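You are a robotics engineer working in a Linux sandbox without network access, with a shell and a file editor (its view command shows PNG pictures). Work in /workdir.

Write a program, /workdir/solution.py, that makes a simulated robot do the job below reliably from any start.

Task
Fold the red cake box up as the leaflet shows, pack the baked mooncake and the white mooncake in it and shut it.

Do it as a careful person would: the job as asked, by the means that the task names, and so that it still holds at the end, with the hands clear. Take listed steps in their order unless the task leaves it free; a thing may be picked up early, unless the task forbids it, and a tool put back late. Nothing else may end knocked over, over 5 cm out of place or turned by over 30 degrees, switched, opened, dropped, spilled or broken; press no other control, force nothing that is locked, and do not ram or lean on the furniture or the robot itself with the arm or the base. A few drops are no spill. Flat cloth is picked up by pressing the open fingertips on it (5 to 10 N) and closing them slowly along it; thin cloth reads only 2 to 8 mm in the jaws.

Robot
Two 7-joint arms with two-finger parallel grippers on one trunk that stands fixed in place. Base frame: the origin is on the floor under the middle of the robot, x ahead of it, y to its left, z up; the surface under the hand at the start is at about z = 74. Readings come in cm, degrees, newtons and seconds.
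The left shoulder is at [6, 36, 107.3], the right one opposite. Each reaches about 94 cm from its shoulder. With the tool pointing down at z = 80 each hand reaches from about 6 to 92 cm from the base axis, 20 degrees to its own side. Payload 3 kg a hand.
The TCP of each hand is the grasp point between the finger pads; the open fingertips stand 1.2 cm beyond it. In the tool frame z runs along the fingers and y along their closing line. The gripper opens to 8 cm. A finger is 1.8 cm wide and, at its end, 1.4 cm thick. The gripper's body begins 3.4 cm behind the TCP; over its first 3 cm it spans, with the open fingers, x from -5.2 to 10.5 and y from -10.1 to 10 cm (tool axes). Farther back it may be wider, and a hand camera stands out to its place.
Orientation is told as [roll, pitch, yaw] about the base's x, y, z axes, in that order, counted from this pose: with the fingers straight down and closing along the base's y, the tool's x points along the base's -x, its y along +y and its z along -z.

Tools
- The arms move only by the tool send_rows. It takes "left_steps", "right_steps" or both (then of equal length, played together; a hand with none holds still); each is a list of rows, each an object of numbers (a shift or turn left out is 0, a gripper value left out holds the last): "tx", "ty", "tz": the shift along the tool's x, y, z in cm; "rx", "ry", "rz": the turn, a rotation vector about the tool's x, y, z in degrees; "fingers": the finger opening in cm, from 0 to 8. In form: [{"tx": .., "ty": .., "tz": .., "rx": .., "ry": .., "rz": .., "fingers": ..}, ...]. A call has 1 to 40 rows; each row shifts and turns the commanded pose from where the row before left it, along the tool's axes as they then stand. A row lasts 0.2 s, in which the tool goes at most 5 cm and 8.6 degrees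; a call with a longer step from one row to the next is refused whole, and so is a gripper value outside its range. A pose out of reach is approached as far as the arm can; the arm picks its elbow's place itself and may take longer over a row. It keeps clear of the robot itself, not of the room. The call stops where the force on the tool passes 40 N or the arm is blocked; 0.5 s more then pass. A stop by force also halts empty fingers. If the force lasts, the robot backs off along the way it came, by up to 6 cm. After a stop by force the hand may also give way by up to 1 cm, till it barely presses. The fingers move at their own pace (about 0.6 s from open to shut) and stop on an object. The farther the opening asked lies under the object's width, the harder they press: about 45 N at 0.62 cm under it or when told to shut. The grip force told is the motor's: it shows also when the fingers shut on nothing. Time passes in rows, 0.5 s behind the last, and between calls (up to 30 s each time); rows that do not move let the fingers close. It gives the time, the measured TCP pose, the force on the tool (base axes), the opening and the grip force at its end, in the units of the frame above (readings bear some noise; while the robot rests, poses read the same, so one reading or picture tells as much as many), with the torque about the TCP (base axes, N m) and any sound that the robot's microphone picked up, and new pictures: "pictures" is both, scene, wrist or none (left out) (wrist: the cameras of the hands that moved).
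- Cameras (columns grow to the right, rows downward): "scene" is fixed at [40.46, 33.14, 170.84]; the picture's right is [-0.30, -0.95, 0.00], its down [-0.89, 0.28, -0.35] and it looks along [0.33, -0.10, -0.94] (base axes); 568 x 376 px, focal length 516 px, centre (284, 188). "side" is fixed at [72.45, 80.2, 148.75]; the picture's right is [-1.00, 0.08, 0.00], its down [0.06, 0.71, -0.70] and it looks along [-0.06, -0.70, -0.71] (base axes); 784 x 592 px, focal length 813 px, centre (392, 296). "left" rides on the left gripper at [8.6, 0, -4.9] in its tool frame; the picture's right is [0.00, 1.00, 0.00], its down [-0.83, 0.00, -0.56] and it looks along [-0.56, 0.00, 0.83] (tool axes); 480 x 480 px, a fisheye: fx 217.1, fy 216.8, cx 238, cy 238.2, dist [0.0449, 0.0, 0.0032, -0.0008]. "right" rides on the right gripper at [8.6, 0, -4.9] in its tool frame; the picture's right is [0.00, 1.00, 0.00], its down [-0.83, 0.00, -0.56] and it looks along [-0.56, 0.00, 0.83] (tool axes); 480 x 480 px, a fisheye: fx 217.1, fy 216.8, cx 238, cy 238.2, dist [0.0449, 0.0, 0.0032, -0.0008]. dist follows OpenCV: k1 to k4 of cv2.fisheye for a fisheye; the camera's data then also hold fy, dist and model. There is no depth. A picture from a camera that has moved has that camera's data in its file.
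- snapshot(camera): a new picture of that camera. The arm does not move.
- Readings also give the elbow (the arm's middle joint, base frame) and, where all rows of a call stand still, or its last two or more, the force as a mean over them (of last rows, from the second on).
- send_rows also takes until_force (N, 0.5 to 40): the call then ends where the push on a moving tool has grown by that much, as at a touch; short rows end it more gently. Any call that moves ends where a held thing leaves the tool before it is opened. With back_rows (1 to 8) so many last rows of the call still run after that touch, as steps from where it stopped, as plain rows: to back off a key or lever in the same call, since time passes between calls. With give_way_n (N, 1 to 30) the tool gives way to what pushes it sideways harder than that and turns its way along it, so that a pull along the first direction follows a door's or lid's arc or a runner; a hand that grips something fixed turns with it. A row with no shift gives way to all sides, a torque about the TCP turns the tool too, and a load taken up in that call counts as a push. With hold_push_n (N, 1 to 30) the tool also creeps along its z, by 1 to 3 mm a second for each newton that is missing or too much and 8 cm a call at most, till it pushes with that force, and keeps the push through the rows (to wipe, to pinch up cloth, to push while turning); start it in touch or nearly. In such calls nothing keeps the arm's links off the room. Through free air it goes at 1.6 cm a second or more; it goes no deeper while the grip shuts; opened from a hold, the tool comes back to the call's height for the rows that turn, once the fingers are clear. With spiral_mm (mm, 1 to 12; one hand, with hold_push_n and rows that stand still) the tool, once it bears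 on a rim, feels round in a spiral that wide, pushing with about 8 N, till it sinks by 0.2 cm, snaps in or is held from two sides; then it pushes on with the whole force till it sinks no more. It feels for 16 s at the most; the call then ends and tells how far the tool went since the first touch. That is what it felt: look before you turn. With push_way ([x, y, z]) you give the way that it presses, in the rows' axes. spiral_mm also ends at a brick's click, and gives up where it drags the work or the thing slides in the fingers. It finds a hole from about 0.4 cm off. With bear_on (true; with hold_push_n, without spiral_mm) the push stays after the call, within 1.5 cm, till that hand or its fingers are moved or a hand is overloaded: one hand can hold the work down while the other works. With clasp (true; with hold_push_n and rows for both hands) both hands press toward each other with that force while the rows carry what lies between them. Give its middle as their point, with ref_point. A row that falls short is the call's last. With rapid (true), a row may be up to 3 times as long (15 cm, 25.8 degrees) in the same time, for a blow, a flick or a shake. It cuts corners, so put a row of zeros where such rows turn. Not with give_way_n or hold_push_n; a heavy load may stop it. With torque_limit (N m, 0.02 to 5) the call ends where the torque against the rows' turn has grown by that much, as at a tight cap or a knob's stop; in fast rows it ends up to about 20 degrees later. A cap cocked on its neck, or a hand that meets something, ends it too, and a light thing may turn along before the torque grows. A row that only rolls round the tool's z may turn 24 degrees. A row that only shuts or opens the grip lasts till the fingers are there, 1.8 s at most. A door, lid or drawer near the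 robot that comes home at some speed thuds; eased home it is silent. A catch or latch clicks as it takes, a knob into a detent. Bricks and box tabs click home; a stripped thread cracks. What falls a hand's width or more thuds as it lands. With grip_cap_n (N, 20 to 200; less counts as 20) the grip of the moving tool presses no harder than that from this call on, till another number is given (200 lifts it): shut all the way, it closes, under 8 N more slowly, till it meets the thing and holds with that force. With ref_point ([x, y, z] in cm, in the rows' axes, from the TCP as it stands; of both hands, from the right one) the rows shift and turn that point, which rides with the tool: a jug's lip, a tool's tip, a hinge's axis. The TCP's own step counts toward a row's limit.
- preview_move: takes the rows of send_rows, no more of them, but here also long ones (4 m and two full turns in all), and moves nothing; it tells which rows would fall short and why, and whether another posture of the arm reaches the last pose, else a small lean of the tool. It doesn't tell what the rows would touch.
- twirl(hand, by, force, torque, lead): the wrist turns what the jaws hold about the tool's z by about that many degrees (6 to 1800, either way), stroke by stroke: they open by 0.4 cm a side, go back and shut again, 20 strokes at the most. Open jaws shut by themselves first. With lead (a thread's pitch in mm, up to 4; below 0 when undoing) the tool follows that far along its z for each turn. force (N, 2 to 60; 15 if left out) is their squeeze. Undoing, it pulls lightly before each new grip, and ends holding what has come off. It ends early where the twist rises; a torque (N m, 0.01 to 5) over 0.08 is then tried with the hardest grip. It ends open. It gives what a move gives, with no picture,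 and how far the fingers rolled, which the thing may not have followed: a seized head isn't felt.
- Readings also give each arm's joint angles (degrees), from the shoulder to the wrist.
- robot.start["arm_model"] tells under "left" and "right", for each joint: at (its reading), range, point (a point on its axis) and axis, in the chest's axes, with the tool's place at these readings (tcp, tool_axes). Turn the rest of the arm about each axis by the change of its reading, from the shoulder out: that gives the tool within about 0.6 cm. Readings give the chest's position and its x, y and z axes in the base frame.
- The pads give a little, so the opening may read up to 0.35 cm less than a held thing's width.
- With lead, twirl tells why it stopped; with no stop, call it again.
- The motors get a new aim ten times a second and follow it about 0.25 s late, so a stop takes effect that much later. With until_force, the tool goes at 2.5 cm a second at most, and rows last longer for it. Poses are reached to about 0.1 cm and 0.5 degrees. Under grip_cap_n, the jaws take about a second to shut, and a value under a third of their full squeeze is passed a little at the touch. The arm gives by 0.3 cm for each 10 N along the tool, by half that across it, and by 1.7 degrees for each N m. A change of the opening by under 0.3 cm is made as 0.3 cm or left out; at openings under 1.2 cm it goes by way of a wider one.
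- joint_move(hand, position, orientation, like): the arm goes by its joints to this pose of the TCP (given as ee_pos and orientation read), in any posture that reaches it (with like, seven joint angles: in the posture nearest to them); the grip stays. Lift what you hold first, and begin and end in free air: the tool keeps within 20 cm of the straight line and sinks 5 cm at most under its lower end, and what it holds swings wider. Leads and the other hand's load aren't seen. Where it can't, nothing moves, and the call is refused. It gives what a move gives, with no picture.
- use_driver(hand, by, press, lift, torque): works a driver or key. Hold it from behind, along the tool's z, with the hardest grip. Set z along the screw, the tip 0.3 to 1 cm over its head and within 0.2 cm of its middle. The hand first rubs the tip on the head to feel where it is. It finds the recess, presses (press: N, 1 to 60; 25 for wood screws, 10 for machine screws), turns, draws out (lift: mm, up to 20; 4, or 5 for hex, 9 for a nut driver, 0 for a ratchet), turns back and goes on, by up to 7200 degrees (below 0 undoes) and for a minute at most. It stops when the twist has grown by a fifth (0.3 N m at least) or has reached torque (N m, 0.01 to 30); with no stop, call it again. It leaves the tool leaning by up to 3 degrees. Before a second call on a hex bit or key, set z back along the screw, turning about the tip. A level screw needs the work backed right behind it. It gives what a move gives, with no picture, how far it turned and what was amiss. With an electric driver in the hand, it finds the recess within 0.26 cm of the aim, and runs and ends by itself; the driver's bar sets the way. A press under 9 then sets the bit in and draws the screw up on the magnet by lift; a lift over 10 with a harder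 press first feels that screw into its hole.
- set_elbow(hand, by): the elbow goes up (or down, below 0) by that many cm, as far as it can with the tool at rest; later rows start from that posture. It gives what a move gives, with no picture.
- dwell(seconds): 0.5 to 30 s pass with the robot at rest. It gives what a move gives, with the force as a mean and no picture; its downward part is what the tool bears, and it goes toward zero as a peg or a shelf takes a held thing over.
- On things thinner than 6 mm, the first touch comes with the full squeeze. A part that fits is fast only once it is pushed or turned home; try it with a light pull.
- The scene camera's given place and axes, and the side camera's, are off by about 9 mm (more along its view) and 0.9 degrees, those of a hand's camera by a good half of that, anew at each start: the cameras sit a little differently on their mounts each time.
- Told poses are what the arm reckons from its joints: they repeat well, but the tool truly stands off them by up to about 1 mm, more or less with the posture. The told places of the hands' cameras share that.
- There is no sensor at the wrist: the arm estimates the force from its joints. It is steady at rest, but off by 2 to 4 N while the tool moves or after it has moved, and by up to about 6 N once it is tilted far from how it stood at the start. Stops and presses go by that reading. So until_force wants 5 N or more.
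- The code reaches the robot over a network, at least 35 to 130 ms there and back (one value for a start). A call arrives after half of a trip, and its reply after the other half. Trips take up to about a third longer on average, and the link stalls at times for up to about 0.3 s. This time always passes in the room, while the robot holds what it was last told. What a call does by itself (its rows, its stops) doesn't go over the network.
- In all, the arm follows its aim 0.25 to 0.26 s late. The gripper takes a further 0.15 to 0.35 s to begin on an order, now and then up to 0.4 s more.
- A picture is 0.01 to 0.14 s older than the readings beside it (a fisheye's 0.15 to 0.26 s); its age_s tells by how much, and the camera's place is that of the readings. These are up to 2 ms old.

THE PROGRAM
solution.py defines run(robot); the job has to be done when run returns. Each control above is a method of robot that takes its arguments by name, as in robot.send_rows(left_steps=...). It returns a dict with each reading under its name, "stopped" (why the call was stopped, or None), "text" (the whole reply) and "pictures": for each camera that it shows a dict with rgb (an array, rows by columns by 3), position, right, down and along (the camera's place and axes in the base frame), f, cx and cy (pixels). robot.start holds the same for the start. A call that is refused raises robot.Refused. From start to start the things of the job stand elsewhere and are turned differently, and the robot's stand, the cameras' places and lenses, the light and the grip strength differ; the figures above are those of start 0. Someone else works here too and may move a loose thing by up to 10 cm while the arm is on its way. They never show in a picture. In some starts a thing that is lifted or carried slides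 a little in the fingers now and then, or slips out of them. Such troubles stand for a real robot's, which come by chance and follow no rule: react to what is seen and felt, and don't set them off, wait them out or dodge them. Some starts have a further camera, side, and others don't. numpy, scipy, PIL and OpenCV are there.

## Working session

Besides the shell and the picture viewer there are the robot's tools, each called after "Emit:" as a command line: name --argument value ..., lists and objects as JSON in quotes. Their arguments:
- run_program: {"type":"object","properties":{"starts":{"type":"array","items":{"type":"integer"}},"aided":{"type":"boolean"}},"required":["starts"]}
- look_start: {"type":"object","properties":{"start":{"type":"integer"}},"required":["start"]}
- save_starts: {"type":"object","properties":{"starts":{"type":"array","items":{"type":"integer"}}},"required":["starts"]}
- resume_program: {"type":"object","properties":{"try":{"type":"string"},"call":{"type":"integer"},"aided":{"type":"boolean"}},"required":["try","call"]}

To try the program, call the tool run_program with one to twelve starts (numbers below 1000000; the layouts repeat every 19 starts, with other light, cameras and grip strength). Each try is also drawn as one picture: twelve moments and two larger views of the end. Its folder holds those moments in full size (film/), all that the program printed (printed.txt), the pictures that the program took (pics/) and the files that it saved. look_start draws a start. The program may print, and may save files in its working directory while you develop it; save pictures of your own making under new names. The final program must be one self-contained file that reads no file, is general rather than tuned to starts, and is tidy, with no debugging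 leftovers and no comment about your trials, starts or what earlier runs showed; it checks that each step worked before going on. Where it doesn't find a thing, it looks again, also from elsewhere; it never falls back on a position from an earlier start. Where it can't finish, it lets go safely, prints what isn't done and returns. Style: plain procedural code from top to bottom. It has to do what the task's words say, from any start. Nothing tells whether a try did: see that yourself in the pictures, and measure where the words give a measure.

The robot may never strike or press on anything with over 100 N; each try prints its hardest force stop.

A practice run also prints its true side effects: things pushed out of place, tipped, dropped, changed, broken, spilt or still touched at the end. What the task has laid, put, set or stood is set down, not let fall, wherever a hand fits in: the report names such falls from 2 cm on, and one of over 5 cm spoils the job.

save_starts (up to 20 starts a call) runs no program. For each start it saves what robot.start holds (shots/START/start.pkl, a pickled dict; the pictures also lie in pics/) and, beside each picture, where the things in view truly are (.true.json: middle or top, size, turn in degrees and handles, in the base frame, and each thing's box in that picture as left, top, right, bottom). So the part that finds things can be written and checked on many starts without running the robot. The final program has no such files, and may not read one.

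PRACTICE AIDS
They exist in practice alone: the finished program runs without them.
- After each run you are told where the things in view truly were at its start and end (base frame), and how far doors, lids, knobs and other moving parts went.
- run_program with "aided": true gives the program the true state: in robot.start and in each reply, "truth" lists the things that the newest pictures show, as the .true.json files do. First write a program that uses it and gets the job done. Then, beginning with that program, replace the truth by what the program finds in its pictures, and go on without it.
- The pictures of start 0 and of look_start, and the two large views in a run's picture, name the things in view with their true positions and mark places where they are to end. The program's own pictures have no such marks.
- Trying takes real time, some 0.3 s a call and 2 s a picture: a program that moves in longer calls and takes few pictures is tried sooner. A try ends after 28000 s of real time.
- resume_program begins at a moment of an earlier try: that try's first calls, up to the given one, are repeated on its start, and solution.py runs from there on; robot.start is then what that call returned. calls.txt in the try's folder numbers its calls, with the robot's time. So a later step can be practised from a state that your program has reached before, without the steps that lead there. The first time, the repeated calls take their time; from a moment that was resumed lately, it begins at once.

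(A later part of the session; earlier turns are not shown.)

```bash
cd /workdir; cat s/d_move.py s/e_look.py s/f_place.py
```

```text
# ---------------------------------------------------------------- moving

def measured(hand):
    turn = Rot.from_euler('xyz', S['reply'][hand + '_orientation'], degrees=True).as_matrix()
    return np.array(S['reply'][hand + '_ee_pos'], float), turn @ DOWN


def force(hand):
    return np.array(S['reply'][hand + '_wrist_force'], float)


def jaws(hand):
    return S['reply'][hand + '_grip_width'], S['reply'][hand + '_gripper_force']


def shifted(hand, shift):
    p, R = S['aim'][hand]
    return p + shift, R


def stance(camera, toward=None, lean=0.0):
    """Tool axes of a hand that points down, its camera to one side and its top leaning toward another."""
    x = unit(np.asarray(camera, float) * [1, 1, 0])
    upright = np.column_stack([x, np.cross(-Z, x), -Z])
    return upright if toward is None else rot(np.cross(Z, toward), lean) @ upright


def rows_for(hand, way, step, turn):
    """The rows that lead through these poses, each with the pose that it leaves."""
    p, R = S['aim'][hand]
    rows = []
    for q, Q, *width in way:
        spin = Rot.from_matrix(R.T @ Q).as_rotvec()
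        n = max(1, int(np.ceil(max(np.linalg.norm(q - p) / step, np.degrees(np.linalg.norm(spin)) / turn))))
        shift = (q - p) / n
        for _ in range(n):
            values = *R.T @ shift, *np.degrees(spin / n), *np.clip(width, 0, 8)
            p, R = p + shift, R @ Rot.from_rotvec(spin / n).as_matrix()
            rows.append((dict(zip(('tx', 'ty', 'tz', 'rx', 'ry', 'rz', 'fingers'), map(float, values))), p, R))
    return rows


def attempt(ways, step=4.5, turn=8.3, **options):
    """Runs each hand through its poses (position, axes[, opening]). Gives what ended that early, or None."""
    rows = {hand: rows_for(hand, way, step, turn) for hand, way in ways.items()}
    count = max(map(len, rows.values()))
    for mine in rows.values():
        mine += [({'tx': 0.0}, *mine[-1][1:])] * (count - len(mine))
    for first in range(0, count, 40):
        steps = {hand + '_steps': [row[0] for row in mine[first:first + 40]] for hand, mine in rows.items()}
        S['reply'] = S['robot'].send_rows(**steps, **options)
        S['clicks'] += (S['reply'].get('heard') or '').count('click')
        fault = S['reply']['stopped'] or ('out of reach' in S['reply']['text'] and 'a hand fell short') or None
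        if fault:
            S['aim'].update({hand: measured(hand) for hand in ways})
            return fault
        S['aim'].update({hand: mine[first:first + 40][-1][1:] for hand, mine in rows.items()})
    return None


def move(ways, **options):
    fault = attempt(ways, **options)
    if fault:
        raise Trouble(fault)


def go(hand, way, **options):
    move({hand: way}, **options)


def wrist_turn(hand, p, R):
    """The camera's bearing, how far that is from the middle of the wrist's range, and the tool's lean."""
    lean = Rot.align_vectors([R[:, 2]], [-Z])[0]
    middle = bearing(p - SHOULDER[hand]) + 180 - 45 * SIGN[hand]
    off = wrap(bearing(lean.inv().apply(R[:, 0])) - middle)
    return middle + off, off, lean.as_rotvec()


def stretch(hand, p, R):
    """How far the wrist is from the shoulder."""
    return np.linalg.norm(p - HAND_LENGTH * R[:, 2] - SHOULDER[hand])


def strain(hand, p, R):
    """How hard a pose is for the arm: 0 when easy, about 1 at its limits."""
    return max(abs(stretch(hand, p, R) - 58) / 21, abs(wrist_turn(hand, p, R)[1]) / 150)


def route(hand, q, Q, width, clear):
    """Up, across and down to a height over the table above the pose, with the wrist turning the way that it can."""
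    p, R = S['aim'][hand]
    low = max(q[2], S['table'] + clear)
    a, b = (np.array([*point[:2], max(p[2], low)]) for point in (p, q))
    (first, _, lean0), (last, _, lean1) = wrist_turn(hand, a, R), wrist_turn(hand, b, Q)
    way = [(a + (b - a) * t, t) for t in (0, *sweep(0, 1, 1 / (1 + abs(last - first) / 40 + np.linalg.norm(b - a) / 20)))]
    poses = []
    for point, t in way + [(np.array([*q[:2], low]), 1)]:
        upright = stance(heading(first + (last - first) * t))
        leans = [Rot.from_rotvec((lean0 + (lean1 - lean0) * t) * k / 5).as_matrix() @ upright for k in range(6)]
        poses.append((point, max(leans[::-1], key=lambda turn: min(stretch(hand, point, turn), 33)), width))
    return [poses[0][:2], *poses[1:]]


def twist(hand):
    """How far the upper arm or the forearm is rolled out of the plain posture."""
    return np.abs(S['reply'][hand + '_joint angles'])[[2, 4]].max()


def straighten(hand, p, R):
    """Brings the arm by its joints to a pose in free air, in its plain posture with the elbow up, if it can."""
    like = [-SIGN[hand] * bearing(p - SHOULDER[hand]), 0, 0, 135, 0, 55, SIGN[hand] * wrist_turn(hand, p, R)[1] - 45]
    turn = Rot.from_matrix(R @ DOWN).as_euler('xyz', degrees=True)
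    try:
        S['reply'] = S['robot'].joint_move(hand=hand, position=list(map(float, p)), like=list(map(float, like)),
                                           orientation=list(map(float, turn)))
        S['aim'][hand] = measured(hand)
    except S['robot'].Refused:
        pass


def travel(goals, clear=10.0):
    """Brings hands to their poses (position, axes, opening) over the things, feeling for the last of the way down."""
    high = clear > 25
    if len(goals) > 1 or high:
        attempt({hand: route(hand, *goal, clear)[:1] for hand, goal in goals.items()})
    for hand in sorted(goals, key=lambda h: -np.linalg.norm((goals[h][0] - S['aim'][OTHER[h]][0])[:2])):
        for tries_left in (2, 1, 0):
            if high and (twist(hand) > 75 or tries_left < 2):
                straighten(hand, *goals[hand][:2])
            way = route(hand, *goals[hand], clear)
            fault = attempt({hand: way + way[-1:] * 2})
            if not fault:
                break
            if S['reply']['stopped'] or not tries_left:
                raise Trouble(fault)
        S['aim'][hand] = measured(hand)
        if way[-1][0][2] > goals[hand][0][2] + 0.1 or not np.allclose(way[-1][1], goals[hand][1]):
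            go(hand, [goals[hand]], until_force=12)
        if high and twist(hand) > 30:
            straighten(hand, *goals[hand][:2])


def rest_pose(hand):
    """A place high up on the hand's own side, out of the other's way."""
    aside = max(SIGN[hand] * S['box']['y'] + 36, 40)
    return np.array([42, SIGN[hand] * aside, S['table'] + 35]), stance(SIGN[hand] * heading(90)), 8.0


def tip_corners(R, width):
    return np.array([[x * FINGER_HALF, y * (width / 2 + t), TIP]
                     for x in (-1, 1) for y in (-1, 1) for t in (0, FINGER_THICK)]) @ R.T


def tip_at(point, R, width):
    """The pose at which the middle of the fingertips' lowest edge is at the point."""
    corners = tip_corners(R, width)
    return point - corners[corners[:, 2] < corners[:, 2].min() + 0.02].mean(0), R, width


def hold(hand, point, R, width, newtons, clear=10.0):
    """Presses the open fingertips on the card at a point."""
    p = tip_at(point, R, width)[0]
    travel({hand: (p + 0.7 * Z, R, width)}, clear)
    idle = force(hand)[2]
    go(hand, [(p - newtons / STIFFNESS * Z, R)], step=0.4)
    for _ in range(2):
        missing = newtons - (force(hand)[2] - idle)
        if missing > 2.5:
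            go(hand, [shifted(hand, -min(missing, 12) / STIFFNESS * Z)])
    if force(hand)[2] - idle < newtons / 2:
        raise Trouble('the %s hand found no card to hold down' % hand)


def lift(hands, height=7.0):
    move({hand: [shifted(hand, 1.2 * Z)] for hand in hands}, step=0.6)
    move({hand: [shifted(hand, (height - 1.2) * Z)] for hand in hands})


def let_go(hand, width=3.6):
    p, R = measured(hand)
    attempt({hand: [(p, R)] + [(p, R, width)] * 4})
    go(hand, [(p - 4.5 * R[:, 2], R, width)], step=1.5)


def retreat():
    """Opens the jaws where they grip, draws both hands back and up, and rests them."""
    for hand in HANDS:
        p, R = measured(hand)
        width, grip = jaws(hand)
        attempt({hand: [(S['aim'][hand][0], R, min(width + 2.5, 8) if grip > 1 and width > 0.1 else width)] * 4})
        if p[2] < S['table'] + 20:
            back = -3 * R[:, 2] if p[2] > S['table'] + 1 else 3 * S['out']
            attempt({hand: [(p + back, R), (p + back + 6 * Z, R), (p + back + 9 * Z + 6 * SIGN[hand] * S['out'], R)]},
                    step=1.5)
    attempt({hand: route(hand, *rest_pose(hand), 35)[:1] for hand in HANDS})
    for hand in HANDS:
        straighten(hand, *rest_pose(hand)[:2])
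        attempt({hand: route(hand, *rest_pose(hand), 35)})


# ---------------------------------------------------------------- keeping track of the box

def axes():
    return heading(S['box']['yaw']), heading(S['box']['yaw'] + 90)


def at(a, b=0.0, z=0.0):
    u, v = axes()
    return np.array([S['box']['x'], S['box']['y'], S['table']]) + a * u + b * v + z * Z


def side_toward(way):
    return 1 if axes()[1] @ way > 0 else -1


def picture(camera):
    view = S['robot'].snapshot(camera=camera)['pictures'][camera]
    return {**view, **{key: np.array(view[key]) for key in ('position', 'right', 'down', 'along')}, 'camera': camera}


def overlook(height=28.0, swing=0.0):
    """Pictures from both hands, held side by side over the box."""
    points = model(S['box'])[1]
    middle = (points.min(0) + points.max(0)) / 2
    middle = np.array([*middle[:2], S['table'] + height]) - max(middle[0] - 54, 0) * S['along']
    travel({hand: (middle + (12 + abs(swing) / 30) * SIGN[hand] * S['out'],
                   stance(rot(Z, swing) @ S['out'] * SIGN[hand]), 8.0) for hand in HANDS}, height)
    return [picture(hand) for hand in HANDS]


def guesses():
    """The box as it should be folded now and, if that differs, as it was last seen to be folded."""
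    changed = any(abs(S['box'][name] - angle) > 10 for name, angle in S['folds'].items())
    return [S['box'], {**S['box'], **S['folds']}][:1 + changed]


def search():
    """Finds the box anew: with the scene camera, or else with the hands' cameras from a few places."""
    travel({hand: rest_pose(hand) for hand in HANDS}, 35)
    finds = []
    for camera, y in (('scene', 0), ('left', 20), ('right', -20), ('left', 0)):
        if camera in HANDS:
            travel({camera: (np.array([52, y, S['table'] + 42]), DOWN, 8.0), OTHER[camera]: rest_pose(OTHER[camera])}, 35)
        view = picture(camera)
        finds += [search_box(view, guess, (55, y)) for guess in guesses()]
        overlap, state = max(finds, key=lambda pair: pair[0])
        if overlap > 0.7:
            break
    if overlap < 0.55:
        raise Trouble('the box is not to be seen')
    S['box'] = state


def look(*creases):
    """Measures where the box stands and how far these creases are folded."""
    for height in (28, 31, 34):
        S['views'] = views = overlook(height)
        fits = []
        for guess in guesses():
            state, share = fit_box(views, rough_fit(views, guess, creases), creases)
            if share > 0.45 and cover(views, state) > 0.7:
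                found = {name: state[name] for name in ('x', 'y', 'yaw', *creases)}
                fits.append((share + cover(views, state) - 0.07 * len(fits), {**guess, **found}))
        if fits:
            state = max(fits, key=lambda pair: pair[0])[1]
            moved = np.hypot(state['x'] - S['box']['x'], state['y'] - S['box']['y'])
            S['box'], S['folds'] = state, {name: state[name] for name in CREASES}
            if moved < 4:
                return
        else:
            search()
    raise Trouble('the box does not look as it should')


def survey():
    """Finds the blank, the table's left edge and the cakes, and how the hands' cameras sit on their mounts."""
    search()
    views = overlook(30, -70) + overlook(24, 70) + overlook()
    S['mounts'] = {}
    S['box'], share = fit_box(views, rough_fit(views[-2:], S['box']), cameras=HANDS, reaches=(2, 1.5, 0.8, 0.4, 0.4))
    edge = table_edge(views, 60, 160)
    if share < 0.5 or edge is None:
        raise Trouble('the pictures of the blank and the table do not agree')
    S['out'], S['edge'] = edge
    S['along'] = np.cross(S['out'], Z)
    travel({hand: rest_pose(hand) for hand in HANDS}, 35)
    scene = picture('scene')
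    fit_box([scene, *views], S['box'], cameras=('scene',), reaches=(3, 2, 1.5, 0.8, 0.4))
    for cake in CAKES:
        S['cakes'][cake] = max((spot_cake(view, cake, at(0) + 25 * S['along'], 35) for view in (scene, *views)),
                               key=lambda pair: pair[0])[1]


# ---------------------------------------------------------------- bringing the box to its places

def middle_of(state):
    return np.array([state['x'], state['y'], S['table']])


def placed(middle, yaw):
    return {**S['box'], 'x': middle[0], 'y': middle[1], 'yaw': yaw}


def room(state):
    """How far the box would be from the nearest cake that is still to be packed."""
    points = model(state)[1][:, :2]
    return min((np.linalg.norm(points - cake[:2], axis=1).min() for cake in S['cakes'].values()), default=99)


def reach(hand, p):
    return np.linalg.norm((p - SHOULDER[hand])[:2])


def station(front, inside, spot=0.0, ahead=0.0, inward=20.0):
    """The box with its front that way and its middle that far inside the edge, the part at u = spot handy for both
    arms. The right hand has to get as far as ahead of that part and inward of the edge."""
    for s in np.arange(80, -20, -0.5):
        work = S['edge'] * S['out'] + s * S['along']
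        if (work - 8 * S['out'])[0] < 53 and reach('right', work + ahead * S['along'] - inward * S['out']) < 76:
            goal = placed(work - inside * S['out'] - spot * front, bearing(front))
            if room(goal) > 7.5:
                return goal
    raise Trouble('there is no room to work at the edge of the table')


def passage(goal):
    """The box's states on its way to the goal. It turns near the table's edge and clear of the cakes."""
    a, b = middle_of(S['box']), middle_of(goal)
    turn = wrap(goal['yaw'] - S['box']['yaw'])
    count = int(abs(turn) / 3 + np.linalg.norm(b - a) / 1.5) + 2
    pivot = (a + b) / 2
    if abs(turn) > 50:
        pivot += 2 * S['out'] + abs((b - a) @ S['along']) / 2 * S['along']
    margin = min(7.5, room(S['box']) - 0.2)
    for back in range(0, 20, 2):
        bends = np.array([a, pivot - back * S['along'], b])
        way = [placed([np.interp(t, [0, 0.5, 1], bends[:, k]) for k in (0, 1)],
                      S['box']['yaw'] + turn * np.interp(t, [0.2, 0.8], [0, 1])) for t in sweep(0, 1, 1 / count)]
        if min(map(room, way)) > margin:
            break
    return way


def riding(pose, way):
    """The poses of a hand that keeps this hold of the box while the box goes through these states."""
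    turns = [rot(Z, state['yaw'] - S['box']['yaw']) for state in way]
    return [(middle_of(state) + turn @ (pose[0] - at(0)), turn @ pose[1]) for state, turn in zip(way, turns)]


def easiest(holds, way):
    """Of several holds (hand, point, axes, ...), the one that strains its arm least all the way."""
    return min(holds, key=lambda hold: max(strain(hold[0], *pose) for pose in riding(hold[1:3], [S['box'], *way])))


def drag(goal):
    """Draws the flat blank over the table under two fingertips on a side panel, where they can turn it best."""
    way, v = passage(goal), axes()[1]
    side = side_toward(-S['out'])
    point = at(0, side * (FLOOR_V + (2.4 if S['box']['side', side] < 17 else -2.5)), CARD)
    hand, _, R = easiest([(h, point, stance(x, -x, 26)) for h in HANDS for x in (v, -v)], way)
    travel({OTHER[hand]: rest_pose(OTHER[hand])}, 28)
    hold(hand, point, R, 8, 14)
    seen = rough_fit([picture('scene')], S['box'])
    if np.linalg.norm(middle_of(seen) - at(0)) > 2:
        S['box'] = seen
    else:
        poses, S['box'] = riding(S['aim'][hand], way), goal
        go(hand, poses, step=0.8, turn=2)
    lift([hand])


def grip_side(hand, side, camera, a=0.0, lean=0.0, press=0.0, upright=91):
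    """Takes a side wall from above, sets it upright (or to that angle) and bears down on it.

    Gives the hand's pose as a function of the wall's angle."""
    outward, hinge = side * axes()[1], at(a, side * FLOOR_V, CARD / 2)

    def pose(angle, height=2 - press / STIFFNESS):
        turn = rot(np.cross(Z, outward), 90 - angle)
        R = turn @ stance(camera, camera, lean)
        return hinge + height * turn[:, 2] - TIP * R[:, 2], R

    angle = np.clip(S['box']['side', side] - 3, 70, upright)
    travel({hand: (*pose(angle, 6), 3.6)})
    go(hand, [pose(angle, 2)], until_force=10)
    go(hand, [(*pose(angle, 2), 0.0)] * 7, grip_cap_n=40)
    if not 0.1 < jaws(hand)[0] < 0.8:
        raise Trouble('the %s hand missed the side wall' % hand)
    go(hand, [pose(upright, 2), pose(upright)], step=0.3, turn=4)
    return pose


def slide(goal):
    """Slides the box by a side wall."""
    way, u = passage(goal), axes()[0]
    holds = [(h, at(0, side * FLOOR_V, 3), stance(x), side) for h in HANDS for side in (1, -1) for x in (u, -u)]
    hand, _, R, side = easiest(holds, way)
    travel({OTHER[hand]: rest_pose(OTHER[hand])}, 28)
    grip_side(hand, side, R[:, 0])
    poses, S['box'] = riding(S['aim'][hand], way), goal
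    go(hand, poses)
    let_go(hand)


def bring(front, inside, spot=0.0, slack=0.9, skew=4.0, **limits):
    """Drags or slides the box till it stands at that station."""
    for _ in range(6):
        goal = station(front, inside, spot, **limits)
        off = middle_of(goal) + spot * front - at(spot)
        if abs(off @ S['out']) < slack and abs(off @ S['along']) < 2.5 and axes()[0] @ front > cos(skew):
            return
        if min(S['box'][name] for name in SIDES) > 55:
            slide(goal)
        else:
            drag(goal)
        look()
    raise Trouble('the box does not get to its place')


def lengthwise():
    """The way along the table's edge that is nearer to the way the box's front faces."""
    return S['along'] * (1 if axes()[0] @ S['along'] > 0 else -1)
```

```bash
cd /workdir; cat s/g_fold.py; cat w/devw.py; cat w/mk2.sh w/sum.sh w/lg.sh w/final.sh
```

```text
# ---------------------------------------------------------------- folding

def edge_at(point, outward, lean):
    """The pose, leaning outward, at which the inner edge of the fingertips is at the point."""
    R = stance(outward, outward, lean)
    return point - TIP * R[:, 2] + FINGER_HALF * R[:, 0], R


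def pusher(hinge, outward, length, angle, lean, grab):
    """The pose at which both fingers bear on the outside of a panel that stands at that angle."""
    radial, normal = outward * cos(angle) + Z * sin(angle), outward * sin(angle) - Z * cos(angle)
    edge = hinge + length * radial + grab * (stance(outward, outward, lean)[:, 2] if angle < 90 - lean else -radial)
    gap = CARD / 2 + (2 * FINGER_HALF * max(0, -sin(angle + lean)) if angle > 90 else 0)
    return edge_at(edge + gap * normal, outward, lean)


def come_in(hand, pose, offset, width):
    """Comes down beside a pose and then moves in to it."""
    travel({hand: (pose[0] + offset, pose[1], width)})
    go(hand, [pose], step=0.8)


def stand_by(hand):
    """Moves a hand out of the way of the other, which is about to hold the box."""
    p, R = S['aim'][hand]
    go(hand, [(p + 10 * SIGN[hand] * S['out'], R)])


def crease_right(kind, spot, hook, hinge, length, width):
    """Holds the right panel of a pair flat and tips the rest of the box up, which starts that panel's crease."""
    left = side_toward(S['out'])
    outward = left * axes()[1]
    stand_by('left')
    hold('right', at(spot, -left * (hinge + 2.1), CARD), stance(-outward, -outward, 26), width, 20)
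    pivot = at(hook, -left * hinge, CARD / 2)

    def arc(angle):
        return pusher(pivot, outward, 2 * hinge + length, angle, 35, 1.8)

    come_in('left', arc(-2), 2.5 * outward, 2.5)
    go('left', [arc(angle) for angle in sweep(-2, 46, 3)])
    attempt({'left': [arc(angle) for angle in (*sweep(46, 64, 3), 64)]})
    go('left', [arc(angle) for angle in sweep(55, 28, 3)], step=1.5)
    go('right', [shifted('right', 1.0 * Z), shifted('right', 4 * Z - 1.5 * outward)], step=0.5)
    go('left', [arc(angle) for angle in sweep(28, -2, 3)] + [(arc(-2)[0] + 3 * outward, arc(-2)[1])])
    S['box'][kind, -left] = 28
    look((kind, left), (kind, -left))
    if S['box'][kind, -left] < 17:
        raise Trouble('the right %s has not begun to fold' % kind)


def overfold(hand, kind, spot, hinge, length, width, last):
    """Folds the panel on this hand's side far past upright, so that it springs back to about upright."""
    side = side_toward(SIGN[hand] * S['out'])
    outward, now = side * axes()[1], S['box'][kind, side]
    raised = hand == 'right' or now > 20

    def arc(angle):
        lean = 35 if hand == 'left' else np.interp(angle, [20, 80], [18, 28])
        grab = np.interp(angle, [20, 50, 120], [0.85 if raised else 1.6, 0.34 * length, 0.31 * length])
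        p, R = pusher(at(spot, side * hinge, CARD / 2), outward, length, angle, lean, grab)
        sunk = S['table'] + 0.3 - p[2] - tip_corners(R, width)[:, 2].min()
        return p + (max(sunk, 0) if raised else 0) * Z, R

    first = max(now - 12, 20) if raised else -2
    come_in(hand, arc(first), (1.5 if raised else 2) * outward, width)
    go(hand, [arc(angle) for angle in sweep(first, 130, 6)], until_force=17)
    attempt({hand: [arc(angle) for angle in (*sweep(130, last, 4), last)]}, until_force=22)
    go(hand, [arc(angle) for angle in sweep(last - 10, 68, 8)])
    S['box'][kind, side] = 85


def fold_pair(kind, front, spot, hook, hinge, length, width, last, enough):
    """Folds up both sides or both wings, with the box's front facing that way. The left one overhangs the edge."""
    if min(S['box'][kind, side] for side in (1, -1)) >= enough:
        return
    bring(front, hinge + 0.5, spot)
    left = side_toward(S['out'])
    if S['box'][kind, -left] < 17:
        crease_right(kind, spot, hook, hinge, length, width)
        bring(front, hinge + 0.5, spot, slack=length - 2.7, skew=10)
    todo = [hand for hand in HANDS if S['box'][kind, left * SIGN[hand]] < enough]
    stand_by(todo[0])
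    for hand in todo:
        holder = OTHER[hand]
        away = left * SIGN[holder] * axes()[1]
        lean = 8 if S['box'][kind, left * SIGN[holder]] > 40 else 21
        hold(holder, at(spot * 0.95, 0, CARD) + 5 * away, stance(away, away, lean), width + 1.5, 26, 8)
        overfold(hand, kind, spot, hinge, length, width, last)
        lift(HANDS)
        if hand != todo[-1]:
            go(holder, [shifted(holder, 8 * away)])
    look((kind, 1), (kind, -1))
    if min(S['box'][kind, side] for side in (1, -1)) < enough:
        raise Trouble('a %s does not stand up' % kind)


def fold_sides():
    fold_pair('side', lengthwise(), 0.0, -3.5, FLOOR_V, WALL, 6.0, 160, 68)


def ear_peg(end, side, angle, R):
    """Where the shut fingers stand to hold an ear at that angle."""
    u, v = axes()
    radial, normal = end * u * cos(angle) - side * v * sin(angle), end * u * sin(angle) + side * v * cos(angle)
    height = np.interp(angle, [20, 100], [1.7, 3.0])
    radius = np.interp(angle, [10, 60, 90, 150], [5.5, 4.2, 3.8, 3.3])
    thick = np.interp(angle, [20, 90], [1.4, 1.9])
    gap = CARD / 2 + FINGER_HALF * abs(normal @ unit(R[:, 0] * [1, 1, 0])) + thick * abs(normal @ R[:, 1])
    hinge = at(end * EAR_U, side * (FLOOR_V + height / np.tan(np.radians(S['box']['side', side]))), height)
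    return hinge + radius * radial + gap * normal - TIP * R[:, 2], R


def ear(end, side):
    return 'front ear' if end > 0 else 'back ear', side


def sweep_ear(hand, end, side, R, first, last):
    travel({hand: (*ear_peg(end, side, first, R), 0.0)}, 8.5)
    go(hand, [ear_peg(end, side, angle, R) for angle in (*sweep(first, last, 10), last, last, *sweep(last, 70, 12))])
    go(hand, [shifted(hand, 4 * Z)])
    S['box'][ear(end, side)] = 85


def fold_ears():
    """Each hand takes the ears on its side while the other holds the opposite wall. Where the table stands askew to
    the robot, each takes the ears at one end instead, while the other holds down the opposite end."""
    bring(lengthwise(), FLOOR_V + 0.5, slack=2.5)
    (u, v), askew = axes(), S['along'][1] > sin(22)
    for hand in HANDS:
        holder, side, end = OTHER[hand], side_toward(SIGN[hand] * S['out']), SIGN[hand] * round(u @ S['along'])
        ears, away = ([(end, 1), (end, -1)], end * u) if askew else ([(1, side), (-1, side)], side * v)
        ears, R = [pair for pair in ears if S['box'][ear(*pair)] < 50], stance(away, away, 15 if askew else 20)
        if not ears:
            continue
        travel({holder: rest_pose(holder)}, 28)
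        travel({hand: (ear_peg(*ears[0], -45, R)[0] + 6 * Z, R, 0.0)}, 8)
        if askew:
            hold(holder, at(-14.8 * end, 0, CARD), stance(away, -away, 22), 8, 20)
        else:
            camera = min((u, -u), key=lambda x: abs(wrist_turn(holder, at(0, -side * FLOOR_V), stance(x))[1]))
            grip_side(holder, -side, camera, press=15, upright=70)
        for pair in ears:
            sweep_ear(hand, *pair, R, -45, 162)
        let_go(holder, 8 if askew else 3.6)
    look(*SIDES, *EARS)
    if min(S['box'][name] for name in EARS) < 50:
        raise Trouble('an ear is not folded in')


def roller(camera, a, z, tilt, width):
    """The pose, with the jaws across the front wall, at which the inner finger's pad ends at u = a and height z."""
    u = axes()[0]
    R = stance(camera, u, tilt)
    return at(a, 0, z) + 4.6 * camera + width / 2 * (u * cos(tilt) - Z * sin(tilt)) - TIP * R[:, 2], R, width


def roll(held, camera):
    """Lifts the overhanging front wall and bends its inner half over the ears and down. The held side leans till the
    wall has pushed its ear in, and then stands upright as the wall's stop."""
    def path(*poses):
        return [roller(camera, *pose) for pose in poses]

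    u = axes()[0]
    stand_by('left')
    side_at = grip_side('right', held, -u, -3.8, 20, 12, 74)
    come_in('left', roller(camera, 17, -2.7, 40, 5.5), 2.5 * u, 5.5)
    go('left', [roller(camera, a, z, 40, 5.5) for a, z in ((16.5, 0), (15.2, 2.6), (13.5, 5), (11, 7))], step=0.7)
    go('right', [side_at(91)], turn=4)
    go('left', path((8.5, 7.9, 40, 5.5), (6.2, 7.9, 40, 5.5), (4.2, 7.7, 40, 5.5), (2.9, 6.7, 38, 5.5)), step=0.6)
    go('left', path((2.2, 5.6, 32, 5.5)), step=0.2, turn=2)
    let_go('right')
    go('right', [shifted('right', 6 * Z - 8 * u)])
    for _ in range(6):
        if not attempt({'left': path((2, 4, 20, 5.1), (2.5, 2.9, 10, 4.4))}, step=0.25, turn=3, until_force=13):
            break
        go('left', path((2.1, 5.7, 28, 5.4)) * 3, step=0.4)
    else:
        raise Trouble('the inner wall is stuck on an ear')
    for pose in path((3.3, 2, 0, 3.55), (4.2, 1.3, 0, 2.65), (5, 1.1, 0, 1.85)):
        attempt({'left': [pose] * 3}, step=0.3, turn=3, grip_cap_n=200)


def roll_front():
    """Rolls the front wall, pinches its halves together and presses on its top till the tabs click home."""
    bring(S['out'], FLOOR_U + 0.3, slack=0.6, ahead=-FLOOR_V, inward=11)
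    far = side_toward(S['along'])
    held = far if reach('right', at(-3.8, far * FLOOR_V)) < 72 else -far
    camera = -held * axes()[1]
    if S['box']['front'] < 80:
        roll(held, camera)
    else:
        travel({'left': roller(camera, 4.8, 1.1, 0, 3)})
    S['box'].update(front=90, top=82, inner=97)
    S['box'].update({(kind, side): 90 for kind in ('side', 'front ear') for side in (1, -1)})
    for _ in range(3):
        attempt({'left': [roller(camera, 5.95, 1.1, 0, 0.75)] * 5}, step=0.3, grip_cap_n=200)
        if not 0.7 < jaws('left')[0] < 1.35:
            raise Trouble('the inner wall has not come down')
        attempt({'left': [roller(camera, 5.95, 0.1, 0, 0.75)] * 2}, step=0.2)
        if not S['clicks']:
            attempt({'left': [(*S['aim']['left'], 0.35)] * 5})
        attempt({'left': [(*S['aim']['left'], 2)] * 4 + [roller(camera, 5.35, 1.1, 0, 2)]}, step=0.3)
        if S['clicks']:
            break
    let_go('left')
    look('front')
    if not S['clicks'] or S['box']['front'] < 80:
        raise Trouble('the tabs of the front wall are not home')


def fold_wings():
    fold_pair('wing', -S['along'], WING_U, WING_U, WING_V, SKIRT, 2.5, 188, 82)


def fold_flap():
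    """Folds the flap up to a right angle only: it has to keep enough spring to hold the lid shut."""
    if S['box']['flap'] >= 33:
        return
    bring(-S['out'], 0.5 - FLAP_U, inward=20)
    u = axes()[0]

    def arc(angle):
        return pusher(at(FLAP_U, 0, CARD / 2), -u, SKIRT, angle, 35, np.interp(angle, [0, 20, 75], [1.7, 1.2, 1.0]))

    stand_by('left')
    hold('right', at(-17.2, 0, CARD), stance(u, u, 24), 7, 25)
    come_in('left', arc(-2), -2 * u, 5)
    go('left', [arc(angle) for angle in (*sweep(-2, 95, 7), 95, *sweep(95, 35, 8))] + [(arc(35)[0] - 2 * u, arc(35)[1])])
    lift(HANDS)
    S['box']['flap'] = 47
    look('flap')
    if S['box']['flap'] < 33:
        raise Trouble('the flap is not folded up')


def lid_point(back, lid, distance):
    """The point on the lid's mid-plane that far from its hinge, at these angles of back wall and lid."""
    return at(-FLOOR_U - WALL * cos(back) - distance * cos(back + lid), 0,
              CARD / 2 + WALL * sin(back) + distance * sin(back + lid))


def hang_lid():
    """Brings the box to where the back wall and the lid overhang the table's edge."""
    bring(-S['out'], FLOOR_U + 1.0, slack=0.6, inward=24)


def raise_back():
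    """Folds the back ears till they clear the back wall, and swings that wall up by the lid's flap."""
    if S['box']['back'] + S['box']['lid'] >= 28:
        return
    hang_lid()
    u = axes()[0]

    def arc(back):
        lid = np.clip(back, 0, 12)
        return pusher(lid_point(back, lid, LID), -u, 2.0, back + lid + 50, 48, 0)

    stand_by('left')
    hold('right', at(6.5, 0, WALL + CARD), stance(u, u, 45), 8, 20)
    for side in (1, -1):
        sweep_ear('left', -1, side, stance(-u, -u, 5), 62, 180)
    come_in('left', arc(-2), -3.5 * u, 6)
    go('left', [arc(back) for back in (*sweep(-2, 90, 3.7), 90, *sweep(90, 22, 5))], step=2)
    attempt({'left': [shifted('left', -2 * u), (shifted('left', 4 * Z - 3 * u)[0], stance(-u, -u, 10))]})
    lift(['right'])
    S['box'].update(back=37, lid=2)
    look('back')
    if S['box']['back'] + S['box']['lid'] < 28:
        raise Trouble('the back wall has not come up')
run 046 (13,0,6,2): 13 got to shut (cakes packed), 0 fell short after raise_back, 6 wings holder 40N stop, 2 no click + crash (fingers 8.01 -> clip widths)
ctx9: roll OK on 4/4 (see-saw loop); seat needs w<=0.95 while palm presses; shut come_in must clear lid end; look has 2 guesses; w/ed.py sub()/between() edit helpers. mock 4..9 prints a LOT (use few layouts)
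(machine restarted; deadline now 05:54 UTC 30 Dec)
run 047 (13,0,7,2): start 7 FULL SUCCESS. 13: tuck failed + retry bent flap back; 0: baked slipped out over box (7cm fall), fell short; 2: white cake out of reach for left


# ================================================================ development wrapper
import json, sys, time, traceback
np.set_printoptions(precision=2, suppress=True, linewidth=200)
D = {'T': {}, 'n': 0, 'last': {}, 'log': None}
TN = {'front': 'front wall', 'back': 'back wall', 'lid': 'lid', 'flap': 'lid flap', 'top': 'front wall top', 'inner': 'inner wall'}
def log(*a):
    if D['log'] is None: D['log'] = open('log.txt', 'w')
    print(*a, file=D['log']); D['log'].flush()
def note(r):
    t = r.get('truth')
    if t:
        for x in (t['things'] if isinstance(t, dict) and 'things' in t else t): D['T'][x['name']] = x
def extra(r):
    return ' / '.join(l for l in r['text'].split('\n') if not l.startswith(('left_', 'right_', 'chest', 'clock', 'stops so', 'left joints', 'right joints')))[:330]
def angles():
    return {''.join(w[0] for w in n[13:].split()): t['now'] for n, t in D['T'].items() if 'now' in t}
def true_box():
    b = D['T'].get('red cake box')
    if b is None: return S['box']['x'], S['box']['y'], S['box']['yaw'], 0, 0
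    return b['centre'][0], b['centre'][1], wrap(b['yaw'] - 90), b['tilt'], b['centre'][2] - 74
def stack():
    f, names = sys._getframe(3), []
    while f and f.f_code.co_name != 'carry_out':
        if f.f_code.co_name not in ('move', 'go', 'attempt', '<lambda>', '<genexpr>', '<listcomp>', 'call', 'wrapped'): names.append('%s' % f.f_code.co_name + (':%d' % f.f_lineno if not names else ''))
        f = f.f_back
    return '<'.join(names[:3])
def st(r, tag):
    x, y, yaw, tilt, z = true_box(); c = np.array([x, y, 74.0]); u, v = heading(yaw), heading(yaw + 90)
    o = '%d t%.0f %s' % (D['n'], r['clock'], tag)
    for h in HANDS:
        p = np.array(r[h + '_ee_pos']) - c; F = np.array(r[h + '_wrist_force'])
        if p[2] < 21: o += ' |%s %.2f %.2f %.2f F %.0f %.0f %.0f w%.2f g%.1f' % (h[0], p @ u, p @ v, p[2], F @ u, F @ v, F[2], r[h + '_grip_width'], r[h + '_gripper_force'])
    b = (round(x, 1), round(y, 1), round(yaw), round(tilt))
    if b != D.get('b'): o += ' |box %s %s y%s t%s' % b
    D['b'] = b
    ch = {k: a for k, a in angles().items() if abs(D['last'].get(k, 0) - a) > 0.9}
    D['last'].update(ch)
    log(o, ' '.join('%s=%.0f' % kv for kv in sorted(ch.items())), extra(r))
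class Proxy:
    def __init__(self, robot): self.r = robot; self.Refused = robot.Refused; self.start = robot.start
    def __getattr__(self, name):
        def call(*a, **k):
            D['n'] += 1; D['name'] = name
            try: r = getattr(self.r, name)(*a, **k)
            except self.Refused as e:
                log(D['n'], 'REFUSED', name, e); raise
            note(r)
            if name != 'snapshot': open('texts.txt', 'a').write('--- %d\n%s\n' % (D['n'], r['text']))
            def inner(): st(r, stack())
            if name != 'snapshot': inner()
            if name == 'send_rows' and (r['stopped'] or 'out of reach' in r['text']):
                log('     joints', *[(h, np.round(r[h + '_joint angles']).astype(int).tolist(), np.round(r[h + '_ee_pos'], 1).tolist()) for h in HANDS])
            return r
        return call
def short(name): return name if isinstance(name, str) else name[0].replace(' ', '') + '%+d' % name[1]
def compare(tag, creases=()):
    x, y, yaw, tilt, z = true_box(); b = S['box']
    log('  ==', tag, 'err %.2f %.2f yaw %.1f' % (b['x'] - x, b['y'] - y, wrap(b['yaw'] - yaw)), 'at %.1f %.1f %.0f' % (b['x'], b['y'], b['yaw']),
        ' '.join('%s=%.0f' % (short(n), b[n]) for n in creases), '| true', ' '.join('%s=%.0f' % kv for kv in sorted(angles().items()) if abs(kv[1]) > 2), '| share', D.get('share'))
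_look, _fit_box, _carry_out, _run, _Trouble = look, fit_box, carry_out, run, Trouble
def fit_box(*a, **k):
    r = _fit_box(*a, **k); D['share'] = round(float(r[1]), 2); return r
def look(*creases, **k):
    t = time.process_time(); before = dict(S['box'])
    try: return _look(*creases, **k)
    finally:
        import pickle; pickle.dump(dict(before=before, after=S['box'], creases=creases, views=S.get('views'), T=D['T'], mounts=S['mounts'], table=S['table']), open('look_%03d.pkl' % D['n'], 'wb'))
        compare('look cpu %.1f' % (time.process_time() - t), creases)
class Trouble(Exception):
    def __init__(self, text): super().__init__(text); log('  !! TROUBLE', text); D.setdefault('troubles', []).append('%d:%s' % (D['n'], str(text)[:60]))
def plain(x):
    if isinstance(x, np.ndarray): return {'np': x.tolist()}
    if isinstance(x, dict): return {'dict': [[list(k) if isinstance(k, tuple) else k, plain(v)] for k, v in x.items()]}
    if isinstance(x, (tuple, list)): return {'list': [plain(v) for v in x]}
    return x.item() if isinstance(x, np.generic) else x
def unplain(x):
    if not isinstance(x, dict): return x
    if 'np' in x: return np.array(x['np'])
    if 'list' in x: return [unplain(v) for v in x['list']]
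    return {tuple(k) if isinstance(k, list) else k: unplain(v) for k, v in x['dict']}
class Enough(BaseException): pass
def carry_out(step, creases):
    number = [s[1] for s in STEPS].index(step)
    if RESUME and number < RESUME['step']: return None
    if RESUME and number == RESUME['step']:
        S.update(unplain(RESUME['S'])); D['n'] = RESUME['call']; D['T'].update(RESUME['T']); note(S['reply'])
    json.dump({'step': number, 'call': D['n'], 'T': D['T'], 'S': plain({k: v for k, v in S.items() if k not in ('robot', 'reply', 'views')})}, open('state_%d.json' % number, 'w'))
    if number > LAST: raise Enough
    log('#### STEP', number, STEPS[number][0], 'after call', D['n'])
    fault = _carry_out(step, creases)
    if number == 0 and not fault:
        compare('survey'); log('  out', S['out'], 'edge', S['edge'], 'mounts', S['mounts'], 'table', S['table'])
    for c in CAKES:
        t = D['T'].get(c + ' mooncake'); mine = {**S['cakes'], **S['packed']}.get(c)
        if t and mine is not None and number in (0, 7, 8): log('  cake', c, 'err', mine - t['centre'], 'true', t['centre'], 'tilt', t['tilt'])
    return fault
def run(robot):
    note(robot.start)
    try: _run(Proxy(robot))
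    except Enough: print('stopped after step', LAST)
    except Exception: log(traceback.format_exc()); print(traceback.format_exc()[-600:])
    print('troubles', D.get('troubles'), 'calls', D['n'], 'clock %.0f' % S['reply']['clock'])
#!/bin/sh
# mk2.sh [LAST] | mk2.sh RUN STEP [LAST]
cd /workdir
cat s/a_head.py s/b_see.py s/c_find.py s/d_move.py s/e_look.py s/f_place.py s/g_fold.py s/h_pack.py w/devw.py > solution.py
if [ $# -ge 2 ]; then
  f=$(ls runs/$1*/state_$2.json)
  python - "$f" "${3:-99}" <<'P' >> solution.py
import json,sys
d=json.load(open(sys.argv[1])); print('RESUME =',repr(d)); print('LAST =',sys.argv[2]); print('resume',sys.argv[1].split('/')[1],'call',d['call'],file=sys.stderr)
P
else
  echo "RESUME = None; LAST = ${1:-99}" >> solution.py
fi
python -c "import ast;ast.parse(open('/workdir/solution.py').read())"
#!/bin/sh
# sum.sh RUN: looks, troubles and steps only
for d in /workdir/runs/$1_start*; do echo "=== $(basename $d)"; grep -E "^(####|  ==|  !!|  cake|Traceback)|stopped in|out of reach|REFUSED" $d/log.txt | sed -E 's/ \(the readings are from after the stop\)//; s/; the commanded pose is now the measured one//; s/approached as far as the arm can: //; s/\|[lr] [-0-9. ]+F[-0-9. ]+w[0-9.]+ g[-0-9.]+ //g; s/look cpu [0-9.]+ //' | cut -c1-${2:-210}; done
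#!/bin/sh
# lg.sh RUN START FROM TO [WIDTH]: compact log without routine lines
f=$(ls /workdir/runs/$1_start$2/log.txt)
awk -v a=${3:-0} -v b=${4:-9999} '{ if ($1 ~ /^[0-9]+$/) n=$1 } n>=a && n<=b' $f | grep -v -E "^[0-9]+ t[0-9]+ (travel|lift|hold|stand_by|let_go|retreat|come_in):[^ ]* (\|[lr] [-0-9. ]+F[-0-9. ]+w[0-9.]+ g[-0-9.]+ )*(\|box [-0-9. ]+y-?[0-9]+ t0 )? *$" | sed -E 's/ \(the readings are from after the stop\)//; s/; the commanded pose is now the measured one//; s/approached as far as the arm can: //; s/<[a-z_]+<[a-z_]+ / /' | cut -c1-${5:-260}
#!/bin/sh
cd /workdir
cat s/a_head.py s/b_see.py s/c_find.py s/d_move.py s/e_look.py s/f_place.py s/g_fold.py s/h_pack.py > solution.py
python -m pyflakes solution.py 2>/dev/null; awk 'length > 120 {print "long line " NR}' solution.py
```

```bash
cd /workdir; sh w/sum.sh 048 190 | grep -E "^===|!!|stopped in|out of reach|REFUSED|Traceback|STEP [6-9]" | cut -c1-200
```

```text
=== 048_start0
97 t201 overfold:861<fold_pair<fold_sides |box 54.0 23.0 y45 t0  stopped in row 1 (left hand): the force on the tool passed its limit at 40 N
  !! TROUBLE stopped in row 1 (left hand): the force on the tool passed its limit at 40 N
102 t212 retreat:565  right hand out of reach, row 5 (row 5: the arm is stretched; short by 2.2 cm and 0.0 degrees)
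204 t478 roll:969<roll_front |box 52.7 24.5 y132 t0 iw=10 lfe=103 ls=90 wt=88 stopped in row 6 (left hand): the force on the tool changed by as much as was asked; the commanded pose now lies
208 t485 roll:975<roll_front |box 52.5 25.1 y135 t0 iw=59 stopped in row 2 (left hand): the held thing left the tool
#### STEP 6 raising the back wall after call 321
#### STEP 7 packing the baked mooncake after call 365
#### STEP 8 packing the white mooncake after call 387
398 t936 pinch:1122<pick<pack  stopped in row 4 (left hand): the held thing left the tool
#### STEP 9 shutting the lid after call 410
426 t1004 tuck:1250<shut |box 57.7 19.3 y-41 t58 bw=12 iw=98 l=-129 lbe=71 lf=113 wt=82 stopped in row 3 (right hand): the force on the tool passed its limit at 42 N
  !! TROUBLE stopped in row 3 (right hand): the force on the tool passed its limit at 42 N
=== 048_start12
181 t439 roll:969<roll_front |box 52.9 24.8 y132 t0 fw=90 iw=9 lfe=107 ls=90 rs=89 wt=88 stopped in row 6 (left hand): the force on the tool changed by as much as was asked; the commanded po
186 t448 roll:975<roll_front |box 52.2 25.6 y135 t0 iw=92 ls=88 rs=88 wt=76 stopped in row 4 (left hand): the held thing left the tool
#### STEP 6 raising the back wall after call 300
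  !! TROUBLE the back wall has not come up
#### STEP 7 packing the baked mooncake after call 355
#### STEP 8 packing the white mooncake after call 386
401 t946 pinch:1122<pick<pack  stopped in row 2 (left hand): the held thing left the tool
  !! TROUBLE the mooncake has slipped out of the jaws
#### STEP 9 shutting the lid after call 445
461 t1075 tuck:1250<shut |box 54.7 22.4 y-45 t87  left hand out of reach, row 1 (row 1: joint 6 at its end (1 is at the shoulder); short by 0.2 cm and 3.0 degrees)
  !! TROUBLE a hand fell short
463 t1078 retreat:563 |box 54.2 22.8 y-45 t94 bw=-11 lf=116 left hand out of reach, row 4 (row 4: joint 5, 6 at its end (1 is at the shoulder); short by 1.7 cm and 1.0 degrees)
465 t1081 retreat:563 |box 56.8 20.3 y-44 t69 bw=6 l=-138 lbe=65 lf=110 ls=90 rbe=62 rlw=84 right hand out of reach, row 4 (row 4: the arm would meet the other arm; short by 0.4 cm and 0.0 d
466 t1082 retreat:565 |box 58.1 20.5 y-44 t69 bw=3 l=-133 lbe=48 lf=107 rbe=28 left hand out of reach, row 1 (row 1: joint 5, 6 at its end (1 is at the shoulder); short by 3.3 cm and 1.0 deg
535 t1243 tuck:1253<shut lbe=87 right hand out of reach, row 7 (row 7: the arm would meet the other arm; short by 0.3 cm and 0.0 degrees)
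  !! TROUBLE a hand fell short
537 t1246 retreat:563 lbe=86 rbe=86 left hand out of reach, row 1 (row 1: joint 5, 6 at its end (1 is at the shoulder); short by 1.6 cm and 0.0 degrees)
539 t1248 retreat:563  right hand out of reach, row 3 (row 3: the arm would meet the other arm; short by 1.4 cm and 0.0 degrees)
540 t1249 retreat:565 lbe=84 rbe=83 left hand out of reach, row 1 (row 1: joint 5, 6 at its end (1 is at the shoulder); short by 3.2 cm and 0.0 degrees) / right hand out of reach, approached
=== 048_start14
166 t391 roll:969<roll_front iw=9 lfe=90 ls=89 rfe=110 rs=90 wt=86 stopped in row 8 (left hand): the force on the tool changed by as much as was asked; the commanded pose now lies on the row
  !! TROUBLE the tabs of the front wall are not home
197 t452 roll_front:994 |box 52.5 -14.1 y89 t0 iw=94 wt=86 stopped in row 6 (left hand): the held thing left the tool
#### STEP 6 raising the back wall after call 306
#### STEP 7 packing the baked mooncake after call 347
#### STEP 8 packing the white mooncake after call 371
#### STEP 9 shutting the lid after call 395
=== 048_start15
191 t440 roll:969<roll_front |box 52.9 -4.6 y90 t0 lfe=92 ls=89 rfe=111 rs=90 wt=86 stopped in row 7 (left hand): the force on the tool changed by as much as was asked; the commanded pose no
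196 t450 roll:975<roll_front |box 52.4 -4.0 y89 t0 fw=89 iw=89 ls=88 rs=88 wt=79 stopped in row 4 (left hand): the held thing left the tool
#### STEP 6 raising the back wall after call 324
  !! TROUBLE the back wall has not come up
#### STEP 7 packing the baked mooncake after call 377
388 t889 pinch:1122<pick<pack  stopped in row 3 (right hand): the held thing left the tool
  !! TROUBLE the mooncake has slipped out of the jaws
#### STEP 8 packing the white mooncake after call 426
#### STEP 9 shutting the lid after call 450
466 t1063 tuck:1250<shut |box 53.0 -5.4 y-90 t0 lbe=103 lf=51 rbe=103 stopped in row 3 (left hand): the force on the tool passed its limit at 43 N
  !! TROUBLE stopped in row 3 (left hand): the force on the tool passed its limit at 43 N
485 t1105 grip_side:755<slide<bring |box 53.1 -5.5 y-91 t0 llw=91 stopped in row 1 (left hand): the force on the tool changed by as much as was asked; the commanded pose now lies on the row'
  !! TROUBLE stopped in row 1 (left hand): the force on the tool changed by as much as was asked; the commanded pose now lies on the row's line, as far along as the tool got
503 t1141 grip_side:755<slide<bring bw=37 l=19 llw=89 stopped in row 1 (left hand): the force on the tool changed by as much as was asked; the commanded pose now lies on the row's line, as f
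  !! TROUBLE stopped in row 1 (left hand): the force on the tool changed by as much as was asked; the commanded pose now lies on the row's line, as far along as the tool got
=== 048_start18
193 t434 roll:969<roll_front |box 52.7 5.3 y91 t0 fw=90 iw=11 lfe=90 ls=89 rfe=110 rs=91 wt=88 stopped in row 7 (left hand): the force on the tool changed by as much as was asked; the comman
198 t444 roll:975<roll_front |box 52.5 5.7 y90 t0 fw=89 iw=90 ls=88 rs=88 wt=78 stopped in row 4 (left hand): the held thing left the tool
253 t576 overfold:862<fold_pair<fold_wings llw=161 stopped in row 16 (left hand): the force on the tool passed its limit at 40 N
#### STEP 6 raising the back wall after call 311
#### STEP 7 packing the baked mooncake after call 352
#### STEP 8 packing the white mooncake after call 374
385 t874 pinch:1122<pick<pack  stopped in row 3 (left hand): the held thing left the tool
  !! TROUBLE the mooncake has slipped out of the jaws
  !! TROUBLE the jaws did not meet the cake
  !! TROUBLE the jaws did not meet the cake
=== 048_start2
176 t408 roll:969<roll_front |box 52.7 10.3 y91 t0 lfe=90 ls=89 rfe=109 rs=91 wt=88 stopped in row 6 (left hand): the force on the tool changed by as much as was asked; the commanded pose no
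#### STEP 6 raising the back wall after call 295
  !! TROUBLE the back wall has not come up
#### STEP 7 packing the baked mooncake after call 349
#### STEP 8 packing the white mooncake after call 373
#### STEP 9 shutting the lid after call 399
=== 048_start6
162 t386 roll:969<roll_front |box 53.1 5.5 y92 t0 fw=90 lfe=90 ls=89 rfe=109 rs=91 wt=87 stopped in row 7 (left hand): the force on the tool changed by as much as was asked; the commanded po
167 t396 roll:975<roll_front |box 52.9 6.1 y91 t0 iw=105 ls=88 rs=88 wt=70 stopped in row 4 (left hand): the held thing left the tool
#### STEP 6 raising the back wall after call 280
#### STEP 7 packing the baked mooncake after call 321
332 t777 pinch:1122<pick<pack  stopped in row 4 (right hand): the held thing left the tool
  !! TROUBLE the mooncake has slipped out of the jaws
#### STEP 8 packing the white mooncake after call 370
#### STEP 9 shutting the lid after call 390
=== 048_start8
177 t406 roll:969<roll_front |box 52.5 5.4 y91 t0 rfe=109 rs=91 wt=87 stopped in row 6 (left hand): the force on the tool changed by as much as was asked; the commanded pose now lies on the 
250 t574 overfold:861<fold_pair<fold_wings |box 33.3 4.9 y-180 t2 rlw=73 stopped in row 19 (left hand): the arm was blocked (hand on something outside)
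  !! TROUBLE stopped in row 19 (left hand): the arm was blocked (hand on something outside)
#### STEP 6 raising the back wall after call 332
  !! TROUBLE the back wall has not come up
#### STEP 7 packing the baked mooncake after call 386
#### STEP 8 packing the white mooncake after call 408
425 t957 set_down:1177<pack  stopped in row 6 (right hand): the held thing left the tool
#### STEP 9 shutting the lid after call 432
  !! TROUBLE the lid does not stay shut
491 t1109 tuck:1250<shut |box 53.0 4.4 y-91 t0 bw=87 l=92 lf=87 the left forearm leant on something, up to 10 N / stopped in row 3 (left hand): the force on the tool passed its limit at 42 N
  !! TROUBLE stopped in row 3 (left hand): the force on the tool passed its limit at 42 N
493 t1112 retreat:563  stopped in row 3 (left hand): the arm was blocked (arm near the other arm)
  !! TROUBLE the lid does not stay shut
```

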